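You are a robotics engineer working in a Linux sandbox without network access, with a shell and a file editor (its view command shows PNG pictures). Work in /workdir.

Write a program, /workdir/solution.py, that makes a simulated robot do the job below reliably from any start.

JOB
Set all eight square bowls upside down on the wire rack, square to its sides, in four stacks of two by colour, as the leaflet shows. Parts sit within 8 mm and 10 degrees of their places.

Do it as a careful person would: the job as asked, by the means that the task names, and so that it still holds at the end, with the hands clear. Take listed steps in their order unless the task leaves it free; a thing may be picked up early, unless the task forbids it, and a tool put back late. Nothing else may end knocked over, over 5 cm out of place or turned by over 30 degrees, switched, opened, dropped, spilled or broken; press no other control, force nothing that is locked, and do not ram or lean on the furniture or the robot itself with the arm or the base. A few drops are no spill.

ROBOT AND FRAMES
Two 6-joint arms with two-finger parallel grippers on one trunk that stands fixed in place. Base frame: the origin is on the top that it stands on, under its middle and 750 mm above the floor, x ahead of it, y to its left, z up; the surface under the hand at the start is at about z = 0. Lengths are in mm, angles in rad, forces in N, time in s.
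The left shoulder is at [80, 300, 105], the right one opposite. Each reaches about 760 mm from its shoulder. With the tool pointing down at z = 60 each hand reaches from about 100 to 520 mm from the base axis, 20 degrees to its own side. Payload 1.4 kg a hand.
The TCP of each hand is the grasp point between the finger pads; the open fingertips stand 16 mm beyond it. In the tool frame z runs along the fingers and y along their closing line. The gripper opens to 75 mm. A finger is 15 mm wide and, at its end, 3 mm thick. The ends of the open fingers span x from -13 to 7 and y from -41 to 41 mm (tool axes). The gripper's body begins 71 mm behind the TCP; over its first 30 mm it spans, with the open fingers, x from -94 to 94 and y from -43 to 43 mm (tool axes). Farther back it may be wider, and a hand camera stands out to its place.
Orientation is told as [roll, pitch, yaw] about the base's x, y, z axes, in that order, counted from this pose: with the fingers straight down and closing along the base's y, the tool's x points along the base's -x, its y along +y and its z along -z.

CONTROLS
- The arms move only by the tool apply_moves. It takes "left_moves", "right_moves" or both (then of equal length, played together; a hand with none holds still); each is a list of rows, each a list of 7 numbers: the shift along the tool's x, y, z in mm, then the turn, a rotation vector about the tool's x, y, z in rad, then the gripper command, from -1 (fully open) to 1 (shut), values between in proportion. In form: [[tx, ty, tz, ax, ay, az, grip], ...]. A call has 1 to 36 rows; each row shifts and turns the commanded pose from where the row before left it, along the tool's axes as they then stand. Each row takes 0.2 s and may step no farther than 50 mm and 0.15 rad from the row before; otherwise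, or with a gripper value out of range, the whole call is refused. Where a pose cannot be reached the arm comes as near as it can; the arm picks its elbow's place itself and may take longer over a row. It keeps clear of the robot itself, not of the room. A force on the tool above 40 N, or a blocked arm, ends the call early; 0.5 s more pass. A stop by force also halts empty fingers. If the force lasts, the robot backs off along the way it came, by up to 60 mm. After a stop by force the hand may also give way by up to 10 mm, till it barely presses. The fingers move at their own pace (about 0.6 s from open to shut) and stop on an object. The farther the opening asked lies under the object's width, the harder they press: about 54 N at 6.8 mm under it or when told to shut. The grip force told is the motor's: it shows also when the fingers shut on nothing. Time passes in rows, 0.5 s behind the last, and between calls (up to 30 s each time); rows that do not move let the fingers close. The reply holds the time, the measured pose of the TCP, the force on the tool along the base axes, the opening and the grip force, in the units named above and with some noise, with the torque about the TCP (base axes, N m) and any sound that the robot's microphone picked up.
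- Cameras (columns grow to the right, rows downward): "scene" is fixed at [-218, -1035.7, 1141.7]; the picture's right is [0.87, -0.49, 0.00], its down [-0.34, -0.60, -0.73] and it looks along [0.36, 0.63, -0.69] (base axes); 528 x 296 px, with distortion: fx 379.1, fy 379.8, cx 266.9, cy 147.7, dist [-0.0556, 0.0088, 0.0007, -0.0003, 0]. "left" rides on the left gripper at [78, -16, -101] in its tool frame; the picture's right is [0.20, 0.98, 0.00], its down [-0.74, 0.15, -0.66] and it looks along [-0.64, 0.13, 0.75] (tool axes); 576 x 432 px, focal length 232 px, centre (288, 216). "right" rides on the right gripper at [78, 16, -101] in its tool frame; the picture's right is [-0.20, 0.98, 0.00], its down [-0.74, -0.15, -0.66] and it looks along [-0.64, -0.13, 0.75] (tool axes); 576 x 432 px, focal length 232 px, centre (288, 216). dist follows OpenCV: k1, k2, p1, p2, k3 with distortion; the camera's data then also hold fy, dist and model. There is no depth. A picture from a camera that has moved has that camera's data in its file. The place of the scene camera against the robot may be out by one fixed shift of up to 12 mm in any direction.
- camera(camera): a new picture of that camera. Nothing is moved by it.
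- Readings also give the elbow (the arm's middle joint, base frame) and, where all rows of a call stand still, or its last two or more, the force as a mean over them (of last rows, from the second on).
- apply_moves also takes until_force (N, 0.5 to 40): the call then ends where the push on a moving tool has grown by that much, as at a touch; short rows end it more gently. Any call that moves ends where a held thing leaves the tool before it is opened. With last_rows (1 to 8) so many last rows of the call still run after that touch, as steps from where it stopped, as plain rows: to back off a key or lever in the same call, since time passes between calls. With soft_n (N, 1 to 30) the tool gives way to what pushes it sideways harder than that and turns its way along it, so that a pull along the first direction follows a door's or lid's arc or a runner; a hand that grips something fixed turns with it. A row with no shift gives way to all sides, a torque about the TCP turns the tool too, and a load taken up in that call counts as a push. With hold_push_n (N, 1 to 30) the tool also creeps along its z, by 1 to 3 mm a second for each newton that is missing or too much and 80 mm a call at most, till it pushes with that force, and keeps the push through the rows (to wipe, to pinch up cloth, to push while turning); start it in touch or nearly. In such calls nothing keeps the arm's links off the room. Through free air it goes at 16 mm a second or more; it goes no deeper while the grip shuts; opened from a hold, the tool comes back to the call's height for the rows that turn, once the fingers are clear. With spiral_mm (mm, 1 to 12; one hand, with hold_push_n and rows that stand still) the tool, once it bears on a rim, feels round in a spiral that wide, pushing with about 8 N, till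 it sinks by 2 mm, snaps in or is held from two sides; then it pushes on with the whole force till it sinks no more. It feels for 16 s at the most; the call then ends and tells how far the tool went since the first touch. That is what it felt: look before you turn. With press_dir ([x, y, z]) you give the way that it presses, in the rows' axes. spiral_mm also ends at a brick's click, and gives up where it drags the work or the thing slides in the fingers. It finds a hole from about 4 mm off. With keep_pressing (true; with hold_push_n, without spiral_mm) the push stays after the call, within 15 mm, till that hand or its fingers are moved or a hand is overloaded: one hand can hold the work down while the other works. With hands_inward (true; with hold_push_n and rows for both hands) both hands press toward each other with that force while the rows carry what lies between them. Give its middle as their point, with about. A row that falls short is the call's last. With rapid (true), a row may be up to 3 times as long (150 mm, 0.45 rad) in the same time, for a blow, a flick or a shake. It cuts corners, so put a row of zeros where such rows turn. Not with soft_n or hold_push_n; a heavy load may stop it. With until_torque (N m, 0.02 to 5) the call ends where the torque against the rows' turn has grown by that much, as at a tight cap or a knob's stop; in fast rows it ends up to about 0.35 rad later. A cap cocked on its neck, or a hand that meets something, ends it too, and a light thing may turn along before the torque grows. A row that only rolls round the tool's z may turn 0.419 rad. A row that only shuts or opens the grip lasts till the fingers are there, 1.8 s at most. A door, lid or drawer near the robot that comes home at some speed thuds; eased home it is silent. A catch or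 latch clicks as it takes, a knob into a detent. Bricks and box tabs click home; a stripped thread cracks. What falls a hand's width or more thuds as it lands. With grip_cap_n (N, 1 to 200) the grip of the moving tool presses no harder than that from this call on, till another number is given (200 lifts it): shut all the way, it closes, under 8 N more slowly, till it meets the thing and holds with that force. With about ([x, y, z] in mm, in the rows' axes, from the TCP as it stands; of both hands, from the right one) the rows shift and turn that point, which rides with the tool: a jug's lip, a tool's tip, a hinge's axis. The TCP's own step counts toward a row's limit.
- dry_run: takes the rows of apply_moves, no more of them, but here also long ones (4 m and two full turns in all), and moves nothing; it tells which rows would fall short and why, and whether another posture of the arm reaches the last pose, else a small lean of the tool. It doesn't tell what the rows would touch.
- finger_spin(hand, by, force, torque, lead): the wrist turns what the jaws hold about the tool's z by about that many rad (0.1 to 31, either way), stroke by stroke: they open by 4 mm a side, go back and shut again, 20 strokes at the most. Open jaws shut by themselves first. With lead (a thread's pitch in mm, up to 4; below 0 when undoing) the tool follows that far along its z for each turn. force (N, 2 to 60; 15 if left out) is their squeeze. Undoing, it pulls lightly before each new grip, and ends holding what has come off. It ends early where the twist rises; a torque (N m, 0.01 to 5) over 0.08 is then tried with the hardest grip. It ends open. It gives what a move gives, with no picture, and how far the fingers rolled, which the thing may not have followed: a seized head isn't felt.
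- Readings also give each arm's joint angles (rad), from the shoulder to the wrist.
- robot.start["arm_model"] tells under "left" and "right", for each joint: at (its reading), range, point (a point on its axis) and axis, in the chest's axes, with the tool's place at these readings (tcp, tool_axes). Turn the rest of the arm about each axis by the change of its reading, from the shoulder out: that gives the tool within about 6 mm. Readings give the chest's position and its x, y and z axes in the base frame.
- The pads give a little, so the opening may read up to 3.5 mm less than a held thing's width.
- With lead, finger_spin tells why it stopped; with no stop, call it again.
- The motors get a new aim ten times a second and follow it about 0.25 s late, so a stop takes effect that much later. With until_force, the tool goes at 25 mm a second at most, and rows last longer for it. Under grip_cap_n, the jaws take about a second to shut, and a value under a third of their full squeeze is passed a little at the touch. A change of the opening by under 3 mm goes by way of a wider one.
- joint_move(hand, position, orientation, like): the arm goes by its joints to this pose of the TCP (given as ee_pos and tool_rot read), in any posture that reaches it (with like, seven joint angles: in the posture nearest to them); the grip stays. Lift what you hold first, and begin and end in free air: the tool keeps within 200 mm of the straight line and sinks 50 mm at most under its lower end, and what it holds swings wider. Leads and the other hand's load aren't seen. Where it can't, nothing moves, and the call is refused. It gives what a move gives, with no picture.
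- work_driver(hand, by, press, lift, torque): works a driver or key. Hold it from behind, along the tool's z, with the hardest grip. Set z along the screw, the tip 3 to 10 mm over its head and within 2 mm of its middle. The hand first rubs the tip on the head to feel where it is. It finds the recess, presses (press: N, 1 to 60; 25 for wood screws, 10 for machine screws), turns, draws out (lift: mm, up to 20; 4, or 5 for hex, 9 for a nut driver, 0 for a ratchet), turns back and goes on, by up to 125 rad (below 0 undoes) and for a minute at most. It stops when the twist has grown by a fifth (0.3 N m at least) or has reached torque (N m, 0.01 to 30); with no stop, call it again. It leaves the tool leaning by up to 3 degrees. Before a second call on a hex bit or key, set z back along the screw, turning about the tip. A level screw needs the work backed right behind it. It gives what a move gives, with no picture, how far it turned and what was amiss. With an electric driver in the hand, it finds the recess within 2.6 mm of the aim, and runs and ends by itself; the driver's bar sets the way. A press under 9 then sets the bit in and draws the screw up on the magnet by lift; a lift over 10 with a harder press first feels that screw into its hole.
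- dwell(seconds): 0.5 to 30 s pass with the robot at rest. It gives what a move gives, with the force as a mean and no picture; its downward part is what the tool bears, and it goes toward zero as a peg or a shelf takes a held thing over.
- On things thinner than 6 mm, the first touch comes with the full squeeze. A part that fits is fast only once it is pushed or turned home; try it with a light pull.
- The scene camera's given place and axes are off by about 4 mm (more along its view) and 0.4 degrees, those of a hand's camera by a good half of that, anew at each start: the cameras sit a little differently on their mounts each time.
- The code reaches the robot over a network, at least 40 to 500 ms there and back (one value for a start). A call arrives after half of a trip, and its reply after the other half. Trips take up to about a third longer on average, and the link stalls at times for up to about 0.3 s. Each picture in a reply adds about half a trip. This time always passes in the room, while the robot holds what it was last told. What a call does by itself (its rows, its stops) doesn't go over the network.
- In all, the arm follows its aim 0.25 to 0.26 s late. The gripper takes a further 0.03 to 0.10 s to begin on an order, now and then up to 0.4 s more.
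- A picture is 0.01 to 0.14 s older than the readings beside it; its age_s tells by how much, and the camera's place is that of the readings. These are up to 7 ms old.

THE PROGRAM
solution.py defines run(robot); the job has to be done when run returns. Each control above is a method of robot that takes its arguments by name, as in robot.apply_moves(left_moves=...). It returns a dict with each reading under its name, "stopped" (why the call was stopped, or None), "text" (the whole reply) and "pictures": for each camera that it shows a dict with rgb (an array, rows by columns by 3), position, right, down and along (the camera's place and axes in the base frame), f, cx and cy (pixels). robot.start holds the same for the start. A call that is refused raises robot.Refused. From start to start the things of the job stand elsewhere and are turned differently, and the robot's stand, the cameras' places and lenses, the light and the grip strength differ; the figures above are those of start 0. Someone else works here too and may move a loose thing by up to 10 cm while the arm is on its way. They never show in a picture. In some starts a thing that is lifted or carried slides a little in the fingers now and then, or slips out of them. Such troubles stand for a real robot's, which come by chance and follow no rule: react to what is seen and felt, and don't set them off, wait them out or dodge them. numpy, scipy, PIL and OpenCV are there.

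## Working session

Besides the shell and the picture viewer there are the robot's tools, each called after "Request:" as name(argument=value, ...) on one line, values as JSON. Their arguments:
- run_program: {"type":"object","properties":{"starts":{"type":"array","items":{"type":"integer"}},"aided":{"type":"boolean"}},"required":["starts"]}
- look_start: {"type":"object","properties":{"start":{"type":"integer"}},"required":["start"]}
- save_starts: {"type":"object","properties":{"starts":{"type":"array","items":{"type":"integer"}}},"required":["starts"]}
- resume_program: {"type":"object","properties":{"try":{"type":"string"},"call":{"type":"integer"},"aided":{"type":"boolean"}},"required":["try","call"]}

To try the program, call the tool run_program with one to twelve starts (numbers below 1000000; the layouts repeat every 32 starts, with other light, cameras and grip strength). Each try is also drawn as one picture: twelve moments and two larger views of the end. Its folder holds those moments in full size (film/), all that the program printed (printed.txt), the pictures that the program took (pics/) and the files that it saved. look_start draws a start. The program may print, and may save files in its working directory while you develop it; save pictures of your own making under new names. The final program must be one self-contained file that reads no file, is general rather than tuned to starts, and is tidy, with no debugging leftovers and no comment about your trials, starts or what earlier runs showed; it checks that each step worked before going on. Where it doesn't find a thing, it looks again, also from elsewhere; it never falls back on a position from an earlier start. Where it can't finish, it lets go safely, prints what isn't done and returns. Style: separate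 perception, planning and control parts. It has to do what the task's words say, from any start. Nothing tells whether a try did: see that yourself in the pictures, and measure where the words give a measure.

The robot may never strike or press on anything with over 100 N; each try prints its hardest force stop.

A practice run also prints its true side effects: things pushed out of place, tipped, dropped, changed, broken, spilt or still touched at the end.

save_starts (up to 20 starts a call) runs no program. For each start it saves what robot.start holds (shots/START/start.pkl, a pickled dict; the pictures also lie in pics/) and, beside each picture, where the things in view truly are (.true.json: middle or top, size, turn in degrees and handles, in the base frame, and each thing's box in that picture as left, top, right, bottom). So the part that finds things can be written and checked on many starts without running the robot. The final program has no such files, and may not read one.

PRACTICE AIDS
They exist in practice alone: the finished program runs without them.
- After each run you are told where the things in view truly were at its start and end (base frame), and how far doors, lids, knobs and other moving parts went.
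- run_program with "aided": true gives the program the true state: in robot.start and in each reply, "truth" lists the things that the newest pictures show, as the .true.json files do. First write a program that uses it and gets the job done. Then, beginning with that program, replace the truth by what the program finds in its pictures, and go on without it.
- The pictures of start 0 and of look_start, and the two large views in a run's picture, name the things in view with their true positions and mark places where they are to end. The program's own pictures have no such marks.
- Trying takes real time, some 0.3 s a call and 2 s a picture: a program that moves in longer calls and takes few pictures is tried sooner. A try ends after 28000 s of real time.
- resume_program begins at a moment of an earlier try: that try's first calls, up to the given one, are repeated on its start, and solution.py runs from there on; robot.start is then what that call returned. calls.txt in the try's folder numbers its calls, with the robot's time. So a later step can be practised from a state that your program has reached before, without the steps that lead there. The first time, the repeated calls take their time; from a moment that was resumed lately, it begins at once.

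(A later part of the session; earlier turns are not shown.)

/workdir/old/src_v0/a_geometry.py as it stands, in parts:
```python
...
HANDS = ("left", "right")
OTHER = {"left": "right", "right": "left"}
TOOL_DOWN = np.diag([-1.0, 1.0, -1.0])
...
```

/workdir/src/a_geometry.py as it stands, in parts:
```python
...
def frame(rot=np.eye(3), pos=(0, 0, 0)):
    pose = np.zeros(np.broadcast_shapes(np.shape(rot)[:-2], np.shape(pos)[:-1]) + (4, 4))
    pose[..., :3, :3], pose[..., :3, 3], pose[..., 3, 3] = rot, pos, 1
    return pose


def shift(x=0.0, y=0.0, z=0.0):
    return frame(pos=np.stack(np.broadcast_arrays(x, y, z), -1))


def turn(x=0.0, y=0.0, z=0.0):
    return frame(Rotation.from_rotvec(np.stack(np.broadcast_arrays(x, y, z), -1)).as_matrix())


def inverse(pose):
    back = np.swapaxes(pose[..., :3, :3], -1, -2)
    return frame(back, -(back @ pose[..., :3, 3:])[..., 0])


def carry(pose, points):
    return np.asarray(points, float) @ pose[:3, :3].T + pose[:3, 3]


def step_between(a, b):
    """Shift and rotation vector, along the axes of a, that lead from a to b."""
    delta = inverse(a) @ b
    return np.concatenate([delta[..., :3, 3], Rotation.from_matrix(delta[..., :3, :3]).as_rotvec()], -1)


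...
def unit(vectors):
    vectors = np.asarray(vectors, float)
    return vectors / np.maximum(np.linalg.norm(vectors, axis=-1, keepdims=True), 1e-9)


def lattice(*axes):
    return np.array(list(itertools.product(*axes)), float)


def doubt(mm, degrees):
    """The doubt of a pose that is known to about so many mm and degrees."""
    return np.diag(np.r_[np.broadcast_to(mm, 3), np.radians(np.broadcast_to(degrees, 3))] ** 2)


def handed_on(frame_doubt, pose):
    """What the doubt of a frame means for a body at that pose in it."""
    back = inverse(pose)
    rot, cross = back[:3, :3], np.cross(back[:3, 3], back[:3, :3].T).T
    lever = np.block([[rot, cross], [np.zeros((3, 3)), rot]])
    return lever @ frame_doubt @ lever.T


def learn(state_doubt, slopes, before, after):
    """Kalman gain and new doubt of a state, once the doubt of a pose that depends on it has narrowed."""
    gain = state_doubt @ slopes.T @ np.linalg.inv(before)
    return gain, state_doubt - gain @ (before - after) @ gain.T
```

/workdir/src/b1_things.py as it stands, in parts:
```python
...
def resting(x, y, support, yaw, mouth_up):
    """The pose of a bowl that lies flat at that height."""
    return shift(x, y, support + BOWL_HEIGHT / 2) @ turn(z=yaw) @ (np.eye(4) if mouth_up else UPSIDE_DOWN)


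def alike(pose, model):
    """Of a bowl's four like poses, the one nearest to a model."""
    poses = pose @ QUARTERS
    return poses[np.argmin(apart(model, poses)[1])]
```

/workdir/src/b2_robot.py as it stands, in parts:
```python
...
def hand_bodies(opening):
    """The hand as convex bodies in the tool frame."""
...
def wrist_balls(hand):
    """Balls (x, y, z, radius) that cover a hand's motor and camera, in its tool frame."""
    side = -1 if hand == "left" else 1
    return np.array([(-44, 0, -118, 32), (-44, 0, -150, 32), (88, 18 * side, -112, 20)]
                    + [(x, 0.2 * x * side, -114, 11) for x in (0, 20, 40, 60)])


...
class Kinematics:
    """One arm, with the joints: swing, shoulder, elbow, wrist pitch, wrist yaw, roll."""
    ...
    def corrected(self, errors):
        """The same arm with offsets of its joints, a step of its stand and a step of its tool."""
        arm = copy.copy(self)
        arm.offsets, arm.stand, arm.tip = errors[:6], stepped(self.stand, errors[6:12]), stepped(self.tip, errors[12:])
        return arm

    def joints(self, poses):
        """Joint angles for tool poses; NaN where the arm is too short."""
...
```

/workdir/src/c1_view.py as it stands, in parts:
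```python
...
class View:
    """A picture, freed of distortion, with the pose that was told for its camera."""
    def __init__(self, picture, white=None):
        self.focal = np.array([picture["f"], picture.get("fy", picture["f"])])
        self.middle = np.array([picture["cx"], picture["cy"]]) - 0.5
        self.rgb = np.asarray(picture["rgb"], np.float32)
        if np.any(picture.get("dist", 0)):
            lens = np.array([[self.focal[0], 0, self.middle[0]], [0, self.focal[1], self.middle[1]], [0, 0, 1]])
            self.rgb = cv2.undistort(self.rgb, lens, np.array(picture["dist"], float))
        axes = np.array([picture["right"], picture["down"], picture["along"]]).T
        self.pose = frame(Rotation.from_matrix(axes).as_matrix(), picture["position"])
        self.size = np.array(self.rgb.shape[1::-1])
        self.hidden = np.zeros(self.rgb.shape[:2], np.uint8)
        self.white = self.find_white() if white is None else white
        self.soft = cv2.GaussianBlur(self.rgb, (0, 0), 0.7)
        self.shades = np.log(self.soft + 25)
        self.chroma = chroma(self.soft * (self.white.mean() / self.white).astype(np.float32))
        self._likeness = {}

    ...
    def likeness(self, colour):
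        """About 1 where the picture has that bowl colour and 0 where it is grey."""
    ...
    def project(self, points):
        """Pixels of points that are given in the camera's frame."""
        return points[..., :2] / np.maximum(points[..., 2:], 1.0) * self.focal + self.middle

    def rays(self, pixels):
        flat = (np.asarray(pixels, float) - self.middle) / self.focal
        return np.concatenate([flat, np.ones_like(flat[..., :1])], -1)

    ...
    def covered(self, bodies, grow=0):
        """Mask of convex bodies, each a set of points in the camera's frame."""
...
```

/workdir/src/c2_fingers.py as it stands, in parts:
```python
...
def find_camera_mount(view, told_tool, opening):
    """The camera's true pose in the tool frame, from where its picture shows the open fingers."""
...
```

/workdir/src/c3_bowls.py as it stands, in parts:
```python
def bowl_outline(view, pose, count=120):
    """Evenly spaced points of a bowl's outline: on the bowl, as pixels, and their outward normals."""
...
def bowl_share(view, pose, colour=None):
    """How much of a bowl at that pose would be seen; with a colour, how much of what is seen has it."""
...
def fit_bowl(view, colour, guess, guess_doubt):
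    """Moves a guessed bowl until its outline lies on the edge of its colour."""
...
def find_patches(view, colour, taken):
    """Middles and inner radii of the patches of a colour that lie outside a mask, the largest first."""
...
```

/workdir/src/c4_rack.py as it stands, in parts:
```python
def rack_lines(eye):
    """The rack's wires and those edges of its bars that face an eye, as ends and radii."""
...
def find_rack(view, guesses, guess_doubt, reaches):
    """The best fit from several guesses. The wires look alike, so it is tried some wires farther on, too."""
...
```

```bash
cd /workdir
python - <<'E'
p='/workdir/src/a_geometry.py'; s=open(p).read()
s=s[:s.index('\n\ndef learn(')]
open(p,'w').write(s)
E
cat > src/c5_world.py <<'E'
class Limb:
    """What is known of one arm: its kinematics as told and as calibrated, its posture and its camera."""

    def __init__(self, start, name):
        self.name = name
        self.told = self.model = Kinematics(start, name)
        self.note(start)
        view = View(start["pictures"][name])
        self.white = view.white
        self.told_mount = inverse(self.tool) @ view.pose
        self.mount = find_camera_mount(view, self.tool, self.width)

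    def note(self, reading):
        rot = Rotation.from_euler("xyz", reading[self.name + "_tool_rot"]).as_matrix() @ TOOL_DOWN
        self.joints = self.told.joints(frame(rot, reading[self.name + "_ee_pos"]))
        self.width = reading[self.name + "_grip_width"]
        self.angles = reading[self.name + "_joint angles"]

    @property
    def tool(self):
        return self.model.pose(self.joints)

    def bodies(self):
        """The arm and its hand as convex bodies in the base frame; the hand's come first."""
        spokes = unit(lattice((-1, 0, 1), (-1, 0, 1), (-1, 0, 1)))
        balls = zip(*self.model.balls(self.joints, wrist_balls(self.name)))
        tool = self.tool
        return [carry(tool, body) for body in hand_bodies(self.width)] + [m + r * spokes for m, r in balls]


class Calibration:
    """The errors of both arms and the rack's place, estimated together from sightings of the rack."""

    ARM = np.r_[np.radians([2.0] * 6), [6.0] * 3, np.radians([0.5] * 3), [1.0] * 3, np.radians([0.3] * 3)]
    RACK = np.array([25.0, 25.0, 0.1])
    CREEP = np.r_[0.02 * ARM, 0.02 * ARM, 0.3, 0.3, 0.001]

    def __init__(self):
        self.state = np.zeros(39)
        self.doubt = np.diag(np.r_[self.ARM, self.ARM, self.RACK] ** 2)

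    @staticmethod
    def arm(limb, state):
        return limb.told.corrected(state[18 * HANDS.index(limb.name):][:18])

    @staticmethod
    def rack(state):
        return shift(*state[36:38]) @ turn(z=state[38])

    def move_rack(self, pose):
        """Forgets where the rack was, and takes it to be near that pose."""
        self.state[36:] = *pose[:2, 3], np.arctan2(pose[1, 0], pose[0, 0])
        self.doubt[36:], self.doubt[:, 36:] = 0, 0
        self.doubt[36:, 36:] = np.diag(self.RACK ** 2)

    def expect(self, limb, state):
        """The rack's pose in a hand's camera, and its slopes by the state."""
        poses = np.array([inverse(self.arm(limb, s).pose(limb.joints) @ limb.mount) @ self.rack(s)
                          for s in np.vstack([state, state + 1e-4 * np.eye(len(state))])])
        return poses[0], step_between(poses[0], poses[1:]).T / 1e-4

    def update(self, limb, seen, noise):
        """An iterated Kalman step for one sighting."""
        state, before = self.state, self.doubt + np.diag(self.CREEP ** 2)
        for _ in range(3):
            expected, slopes = self.expect(limb, state)
            gain = before @ slopes.T @ np.linalg.inv(slopes @ before @ slopes.T + noise)
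            state = self.state + gain @ (step_between(expected, seen) + slopes @ (state - self.state))
        after = before - gain @ slopes @ before
        self.state, self.doubt = state, (after + after.T) / 2


class Bowl:
    """A bowl. While a limb holds it, local is its pose in that tool's frame; else in the base frame."""

    def __init__(self, colour, pose, pose_doubt, support=None):
        self.colour, self.local, self.doubt, self.support = colour, pose, pose_doubt, support
        self.holder = self.grasp = None
        self.sightings = 0

    @property
    def pose(self):
        return self.local if self.holder is None else self.holder.tool @ self.local

    @property
    def mouth_up(self):
        return self.pose[2, 2] > 0

    def move_to(self, pose):
        self.local = pose if self.holder is None else inverse(self.holder.tool) @ pose

    def levelled(self, support):
        """Its pose if it lay flat at that height."""
        pose = self.pose
        edge = pose[:2, np.argmin(np.abs(pose[2, :2]))]
        return alike(resting(*pose[:2, 3], support, np.arctan2(edge[1], edge[0]), self.mouth_up), pose)


class World:
    """Where the arms, the rack and the bowls are, as the hands' cameras tell."""

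    CAMERA = doubt(1.0, 0.25)
    ARM = doubt(2.0, 0.6)
    SLIDE = doubt((5, 1.5, 5), (3, 9, 3))
    LYING = doubt((0, 0, 0.7), (0.7, 0.7, 0))
    DRIFTS = (doubt((2, 2, 0), (0, 0, 3)), doubt((15, 15, 0), (0, 0, 15)))

    def __init__(self, start):
        self.limbs = {name: Limb(start, name) for name in HANDS}
        self.calibration = Calibration()
        self.rack = None
        self.bowls = []

    def other(self, limb):
        return self.limbs[OTHER[limb.name]]

    def held_by(self, limb):
        return next((bowl for bowl in self.bowls if bowl.holder is limb), None)

    def missing(self):
        return [colour for colour in STACKS for _ in range(2 - sum(b.colour == colour for b in self.bowls))]

    def over_deck(self, point, beyond=0.0):
        return self.rack is not None and (np.abs(carry(inverse(self.rack), point)[:2]) < RACK_HALF + beyond).all()

    def on_rack(self, bowl):
        return bowl.holder is None and bowl.pose[2, 3] > DECK and self.over_deck(bowl.pose[:3, 3], 30)

    def covers(self, upper, lower):
        """Whether one bowl lies in or on another."""
        offset = upper.pose[:3, 3] - lower.pose[:3, 3]
        return upper.holder is None and offset[2] > NESTING / 2 and np.hypot(*offset[:2]) < 30 + 2 * offset[2] < 140

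    def view(self, limb, picture):
        """A hand's picture, with its camera's pose as calibrated."""
        view = View(picture, limb.white)
        limb.joints = limb.told.joints(view.pose @ inverse(limb.told_mount))
        view.pose = limb.tool @ limb.mount
        return view

    def arm_mask(self, view, limb, within=np.inf):
        """Where the arms are in a hand's picture; of the other arm only what is nearer than so far."""
        eye, own = inverse(view.pose), limb.bodies()
        others = [carry(eye, body) for body in self.other(limb).bodies()]
        return view.covered([carry(eye, body) for body in own[:10]]
                            + [body for body in others if np.linalg.norm(body.mean(axis=0)) < within], 2)

    def sight_rack(self, view, limb, region=None):
        """Finds the rack where it is expected, or at one of a region's poses, and calibrates on it."""
        coloured = np.max([view.likeness(colour) for colour in COLOURS], axis=0) > 0.6
        view.hidden = self.arm_mask(view, limb) | cv2.dilate(coloured.astype(np.uint8), np.ones((5, 5)))
        calibration = self.calibration
        expected, slopes = calibration.expect(limb, calibration.state)
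        known = slopes @ calibration.doubt @ slopes.T + handed_on(self.ARM, expected)
        loose = known + handed_on(doubt(3, 1), expected)
        if region is None:
            fit = find_rack(view, [expected], loose, (36, 8) if np.trace(known[:3, :3]) > 150 else (14, 6))
        else:
            fit = find_rack(view, inverse(view.pose) @ region, loose + doubt((20, 20, 0), (0, 0, 6)), (36, 8))
        self.last_fit = fit
        if fit.matched < 0.07:
            return False
        surprise = step_between(expected, fit.pose)
        if self.rack is None or surprise @ np.linalg.solve(known + fit.doubt, surprise) > 20:
            calibration.move_rack(view.pose @ fit.pose)
        calibration.update(limb, fit.pose, fit.doubt + handed_on(self.CAMERA, fit.pose))
        rack = calibration.rack(calibration.state)
        for bowl in filter(self.on_rack, self.bowls):
            bowl.local = rack @ inverse(self.rack) @ bowl.local
        self.rack = rack
        for each in self.limbs.values():
            each.model = calibration.arm(each, calibration.state)
        view.pose, view.doubt = rack @ inverse(fit.pose), self.CAMERA
        return True

    def hide_before(self, view, limb, bowl):
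        """Masks what stands before a bowl, and bowls of its colour that would blur its outline."""
        eye = inverse(view.pose)
        distance = np.linalg.norm(carry(eye, bowl.pose[:3, 3]))
        view.hidden = self.arm_mask(view, limb, distance + 15)
        if bowl.pose[2, 3] < DECK and bowl.holder is None:
            view.hidden |= view.covered([carry(eye @ self.rack, lattice(*bar.T)) for bar in RACK_BARS], 1)
        own = view.covered([carry(eye @ bowl.pose, BOWL_SHAPE[::4])])
        for other in self.bowls:
            if other is not bowl:
                shape = carry(eye @ other.pose, BOWL_SHAPE[::4])
                if other.colour == bowl.colour:
                    view.hidden |= cv2.dilate(view.covered([shape]) & ~own, np.ones((3, 3)))
                elif np.linalg.norm(shape.mean(axis=0)) < distance:
                    view.hidden |= view.covered([shape], 2)

    def track(self, view, limb, bowl):
        """Fits a known bowl anew. Tells whether that worked, or None if too little of it is in sight."""
        self.hide_before(view, limb, bowl)
        pose, known = bowl.pose, bowl.doubt
        if bowl.holder is not None:
            known = handed_on(self.SLIDE, bowl.local)
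        elif bowl.support is not None:
            pose, known = bowl.levelled(bowl.support), self.LYING
        guess = inverse(view.pose) @ pose
        if bowl_share(view, guess) < 0.5:
            return None
        if bowl.holder is not limb:
            known = known + handed_on(view.doubt or self.ARM, guess)
        for drift in self.DRIFTS:
            fit = fit_bowl(view, bowl.colour, guess, known + drift)
            bowl.last_fit = fit
            if fit.seen > 0.3 and fit.matched > 0.65:
                bowl.move_to(view.pose @ fit.pose)
                bowl.doubt = fit.doubt + handed_on(self.CAMERA, fit.pose)
                bowl.sightings += 1
                return True
        return None if bowl_share(view, guess, bowl.colour) > 0.8 else False

    def discover(self, view, limb, colour):
        """Looks for a bowl of that colour that is not yet known, lying flat on the table or on the rack."""
        eye = inverse(view.pose)
        known = view.covered([carry(eye @ b.pose, BOWL_SHAPE[::4]) for b in self.bowls if b.colour == colour], 2)
        for pixel, radius in find_patches(view, colour, known):
            ray, found = view.pose[:3, :3] @ view.rays(pixel), []
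            for support in (0.0, DECK):
                depth = (support + BOWL_HEIGHT / 2 - view.pose[2, 3]) / ray[2]
                point = view.pose[:3, 3] + depth * ray
                if not (80 < depth < 700 and 17 < radius * depth / view.focal[0] < 65) \
                        or support and not self.over_deck(point):
                    continue
                for mouth_up, yaw in itertools.product((True, False), (0, np.pi / 6, np.pi / 3)):
                    bowl = Bowl(colour, resting(*point[:2], support, yaw, mouth_up), None, support)
                    guess = eye @ bowl.pose
                    self.hide_before(view, limb, bowl)
                    fit = fit_bowl(view, colour, guess, self.LYING + self.DRIFTS[1] + handed_on(self.ARM, guess))
                    bowl.local, bowl.doubt, bowl.last_fit = view.pose @ fit.pose, fit.doubt, fit
                    if fit.seen > 0.55 and fit.matched > 0.7 and bowl_share(view, fit.pose, colour) > 0.8:
                        found.append((fit.matched, bowl))
            if found:
                return max(found, key=lambda entry: entry[0])[1]
        return None

    def sight_bowls(self, view, limb):
        """Follows the known bowls, forgets those that are gone and looks for the missing. Gives those it saw."""
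        seen = []
        for bowl in sorted(self.bowls, key=lambda b: np.linalg.norm(b.pose[:3, 3] - view.pose[:3, 3])):
            if not any(self.covers(upper, bowl) for upper in self.bowls):
                verdict = self.track(view, limb, bowl)
                if verdict:
                    seen.append(bowl)
                elif verdict is not None and bowl.holder is None:
                    self.bowls.remove(bowl)
        for colour in self.missing():
            bowl = self.discover(view, limb, colour)
            if bowl is not None:
                self.bowls.append(bowl)
                seen.append(bowl)
        return seen
E
python - <<'E'
p='/workdir/src/c1_view.py'; s=open(p).read()
s=s.replace("        self.size = np.array","        self.doubt = doubt(2.0, 0.6)\n        self.size = np.array")
open(p,'w').write(s)
p='/workdir/src/c5_world.py'; s=open(p).read()
s=s.replace("view.doubt or self.ARM","view.doubt").replace("self.ARM, expected","view.doubt, expected").replace("handed_on(self.ARM, guess)","handed_on(view.doubt, guess)").replace("    ARM = doubt(2.0, 0.6)\n","")
open(p,'w').write(s)
E
cat > dev/lib.py <<'E'
import glob, pickle, json, sys, time, os
for _f in sorted(glob.glob('/workdir/src/*.py')):
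    exec(compile(open(_f).read(), _f, 'exec'), globals())
np.set_printoptions(precision=3, suppress=True, linewidth=170)
def shot(i): return pickle.load(open(f'/workdir/shots/{i}/start.pkl','rb'))
def truth(i): return json.load(open(f'/workdir/shots/{i}/pics/000_scene.true.json'))['things']
def deg(v): return np.round(np.asarray(v)*[1,1,1,57.3,57.3,57.3],1)
def grid(ims,cols,out='/tmp/a.png'):
    ims=list(ims)
    while len(ims)%cols: ims.append(np.zeros_like(ims[0]))
    cv2.imwrite(out,np.vstack([np.hstack(ims[i:i+cols]) for i in range(0,len(ims),cols)]))
def overlay(view,world,sc=1.0,mask=False,flip=True):
    im=cv2.resize((255*(view.rgb[...,::-1].clip(0,255)/255)**.8).astype('u1'),None,fx=sc,fy=sc,interpolation=cv2.INTER_CUBIC)
    def dot(q,c):
        if abs(q).max()<2000: cv2.circle(im,tuple(np.round((q+.5)*sc-.5).astype(int)),1 if sc>2 else 0,c,-1)
    if mask:
        m=cv2.resize(view.hidden,None,fx=sc,fy=sc,interpolation=cv2.INTER_NEAREST); im[(m>0)&(cv2.erode(m,np.ones((3,3)))==0)]=(255,255,0)
    if world.rack is not None:
        X=inverse(view.pose)@world.rack
        for a,c,r in rack_lines(inverse(X)[:3,3]):
            p=carry(X,np.linspace(a,c,30)); p=p[p[:,2]>20]
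            for q in view.project(p): dot(q,(0,0,255) if r==0 else (0,255,255))
    for b in world.bowls:
        X=inverse(view.pose)@b.pose
        if X[2,3]>55:
            for q in bowl_outline(view,X,80)[1]: dot(q,(255,0,255))
    return im[::-1,::-1].copy() if flip else im
E
cat > /tmp/t.py <<'E'
import sys; sys.path.insert(0,'/workdir/dev')
from lib import *
start,log=pickle.load(open('/workdir/runs/013_start0/log.pkl','rb'))
W=World(start); n=0; ims=[]
for i,(name,k,r) in enumerate(log):
    if name!='camera':
        for l in W.limbs.values(): l.note(r)
        continue
    if k['camera']=='scene': continue
    l=W.limbs[k['camera']]; v=W.view(l,r['pictures'][l.name]); t=time.time(); p0=v.pose
    region=None
    if W.rack is None: g=lattice(np.arange(260,480,45),np.arange(-120,140,45)); region=shift(*g.T)
    ok=W.sight_rack(v,l,region); t1=time.time()
    seen=W.sight_bowls(v,l) if W.rack is not None else []
    print(n,l.name,ok,round(W.last_fit.matched,3),round(W.last_fit.seen,2),deg(step_between(p0,v.pose)),W.calibration.state[36:].round(2),round(t1-t,1),round(time.time()-t1,1),[(b.colour[0],round(float(b.last_fit.matched),2)) for b in seen],len(W.bowls)); n+=1
    ims.append(overlay(v,W,.7))
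for b in W.bowls: print(b.colour,b.pose[:3,3].round(1),b.mouth_up,b.support)
print(np.degrees(W.calibration.state[:6]),W.calibration.state[6:9],np.degrees(W.calibration.state[18:24]),W.calibration.state[24:27])
grid(ims[:16],4)
E
python /tmp/t.py
```

```text
0 left True 0.164 0.76 [-1.8  0.3  0.5  1.2  0.4 -1.4] [383.92 -40.14  -0.04] 4.6 0.1 [('b', 0.97)] 1
1 left True 0.144 0.85 [ 0.4 -0.9 -0.   0.   0.1  0.1] [383.92 -39.98  -0.04] 0.4 0.2 [('b', 0.96)] 1
2 left True 0.193 0.37 [-1.5 -0.3 -3.2 -0.4  1.2 -0.4] [382.71 -36.32  -0.02] 0.2 0.0 [] 1
3 left True 0.175 0.48 [ 0.6 -1.4  0.4 -0.4 -0.6 -0.2] [384.21 -36.21  -0.01] 0.3 0.0 [] 1
4 left True 0.082 0.79 [-7.  -1.3 -5.2  0.1  0.  -0.4] [387.44 -40.61  -0.  ] 0.4 0.2 [('p', 0.89), ('g', 0.73), ('g', 0.92)] 4
5 left True 0.102 0.9 [-2.1  1.9  0.6  0.1  0.1 -0.3] [387.74 -40.4   -0.  ] 0.5 0.3 [('g', 0.94), ('g', 0.66), ('p', 0.92)] 4
6 left True 0.092 0.91 [ 0.7 -1.   0.2  0.2  0.1  0.2] [387.49 -40.07   0.  ] 0.4 0.1 [('g', 0.94), ('p', 0.93), ('g', 0.78)] 4
7 left True 0.137 0.9 [-1.   1.6  1.2  0.   0.2 -0.3] [387.5  -39.99   0.  ] 0.4 0.1 [('p', 0.96), ('y', 1.0)] 5
8 left True 0.148 0.88 [-0.9  0.1 -0.7 -0.1  0.6  0.1] [387.5  -40.15  -0.  ] 0.4 0.0 [('y', 1.0)] 5
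9 left True 0.151 0.74 [ 0.8 -0.8 -1.3  0.1  0.3  0. ] [387.02 -40.17  -0.  ] 0.4 0.0 [('g', 0.67), ('b', 1.0)] 5
10 left True 0.115 0.91 [ 1.   0.3  0.1  0.1 -0.1  0. ] [387.06 -40.13  -0.  ] 0.4 0.1 [('y', 1.0), ('p', 0.99)] 5
11 left True 0.173 0.82 [-0.1 -0.1  0.   0.1  0.3  0. ] [386.97 -40.35  -0.  ] 0.4 0.0 [('p', 0.94)] 5
12 left True 0.106 0.98 [-0.2  0.5  0.1  0.3  0.3 -0. ] [387.01 -40.52  -0.  ] 0.4 0.0 [('g', 0.72)] 5
13 left True 0.142 0.9 [-0.3  2.   0.3  0.2  0.2 -0.1] [386.95 -40.01  -0.  ] 0.4 0.2 [('g', 0.66), ('p', 0.88)] 5
14 left True 0.131 0.8 [ 1.  -0.1  0.6 -0.2 -0.1 -0. ] [386.89 -40.2   -0.  ] 0.3 0.1 [('p', 0.93)] 5
15 left True 0.075 0.91 [ 0.2 -1.6 -3.4 -0.5 -0.5  0.4] [385.43 -41.03  -0.  ] 0.4 0.1 [('g', 0.85), ('p', 0.92), ('b', 1.0)] 6
16 right True 0.183 0.72 [ 4.2 -0.2 -2.1 -3.   1.   0.4] [388.82 -40.28   0.  ] 0.4 0.2 [('p', 0.96)] 6
17 right True 0.166 0.83 [-0.7 -0.6  0.2 -0.2  0.   0.3] [389.27 -39.34   0.01] 0.4 0.1 [('p', 0.87)] 6
18 right True 0.185 0.37 [ 1.2 -2.5 -1.2 -0.5 -0.  -0.1] [389.44 -38.61   0.  ] 0.2 0.1 [] 6
19 right True 0.203 0.42 [-0.2 -1.5  2.4 -0.6  0.   0. ] [391.26 -36.82   0.01] 0.2 0.1 [] 6
20 right True 0.166 0.82 [-0.6  0.6 -0.2  0.6 -0.3 -0.1] [391.88 -36.52   0.01] 0.3 0.1 [('y', 1.0), ('g', 0.71), ('b', 0.91), ('p', 0.94)] 7
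21 right True 0.148 0.75 [-1.1  1.4 -0.8 -0.   0.4 -0. ] [391.98 -35.64   0.01] 0.3 0.0 [('y', 1.0), ('g', 0.79), ('p', 0.98)] 7
22 right True 0.139 0.76 [ 0.4  0.4 -0.3  0.2 -0.   0.1] [392.03 -35.4    0.01] 0.3 0.0 [('y', 1.0), ('p', 0.98), ('b', 0.84)] 7
23 right True 0.168 0.85 [-1.4  0.5 -0.3 -0.1 -0.2  0.2] [391.98 -35.13   0.01] 0.4 0.0 [('y', 1.0), ('p', 0.99), ('b', 0.84)] 7
24 right True 0.105 0.97 [ 0.8 -1.8  0.3 -0.1  0.1 -0.4] [391.81 -35.45   0.01] 0.4 0.0 [('y', 1.0), ('g', 0.66), ('p', 0.99)] 7
25 right True 0.179 0.88 [0.9 1.3 0.3 0.2 0.1 0.1] [391.72 -35.39   0.01] 0.4 0.1 [('g', 0.66), ('b', 0.73)] 7
26 right True 0.183 0.92 [-0.9  0.1  0.3  0.1 -0.1  0. ] [391.55 -35.3    0.01] 0.4 0.1 [('b', 0.83), ('g', 0.9)] 7
27 right True 0.172 0.79 [ 2.1  0.2 -0.9  0.2 -0.3  0. ] [391.41 -35.35   0.01] 0.4 0.1 [] 7
28 right True 0.176 0.97 [-0.5  0.9 -0.1  0.4  0.1  0.1] [391.38 -35.27   0.01] 0.4 0.0 [('g', 0.7)] 7
29 right True 0.184 0.83 [-0.3  0.1  0.8  0.2  0.1  0. ] [391.31 -35.26   0.01] 0.4 0.1 [('p', 0.98)] 7
30 right True 0.162 0.91 [-0.6  1.7  0.7  0.2  0.   0.3] [391.18 -35.17   0.01] 0.4 0.1 [] 7
31 right True 0.182 0.73 [ 0.4  0.9 -0.9  0.4 -0.2 -0. ] [391.09 -35.16   0.01] 0.3 0.1 [('p', 1.0)] 7
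blue [449.9 387.4  21.9] True 0.0
pink [ 447.7 -301.3   20.6] True 0.0
green [ 296.6 -303.2   22. ] True 0.0
yellow [251.9 205.7  19.1] True 0.0
blue [ 311.4 -478.8   18.2] True 0.0
pink [209.8 368.4  18.6] True 0.0
green [389.7 199.1  19.8] True 0.0
[ 1.142  0.428  0.188  0.039 -1.174 -2.808] [2.199 2.556 1.117] [ 1.435  0.433 -0.478 -2.592 -2.052 -0.204] [-2.374 -2.377  0.206]
```

```bash
cd /workdir
cat > /tmp/w.py <<'E'
import sys; sys.path.insert(0,'/workdir/dev')
from lib import *
ims=[]
for i in (0,5,9,14):
    v=View(shot(i)['pictures']['scene']); im=cv2.resize(v.rgb[...,::-1].astype('u1'),None,fx=1.6,fy=1.6,interpolation=cv2.INTER_CUBIC)
    for x in range(-100,901,100):
        for y in range(-900,1001,100):
            q=v.project(carry(inverse(v.pose),[x,y,0.]))*1.6
            cv2.circle(im,tuple(q.astype(int)),2 if (x in(0,700) or y in (700,-700)) else 1,(0,0,255) if (x in(0,700) or y in (700,-700)) else (255,0,0),-1)
    ims.append(im)
grid(ims,2)
E
python /tmp/w.py
```

```text
(no output)
```

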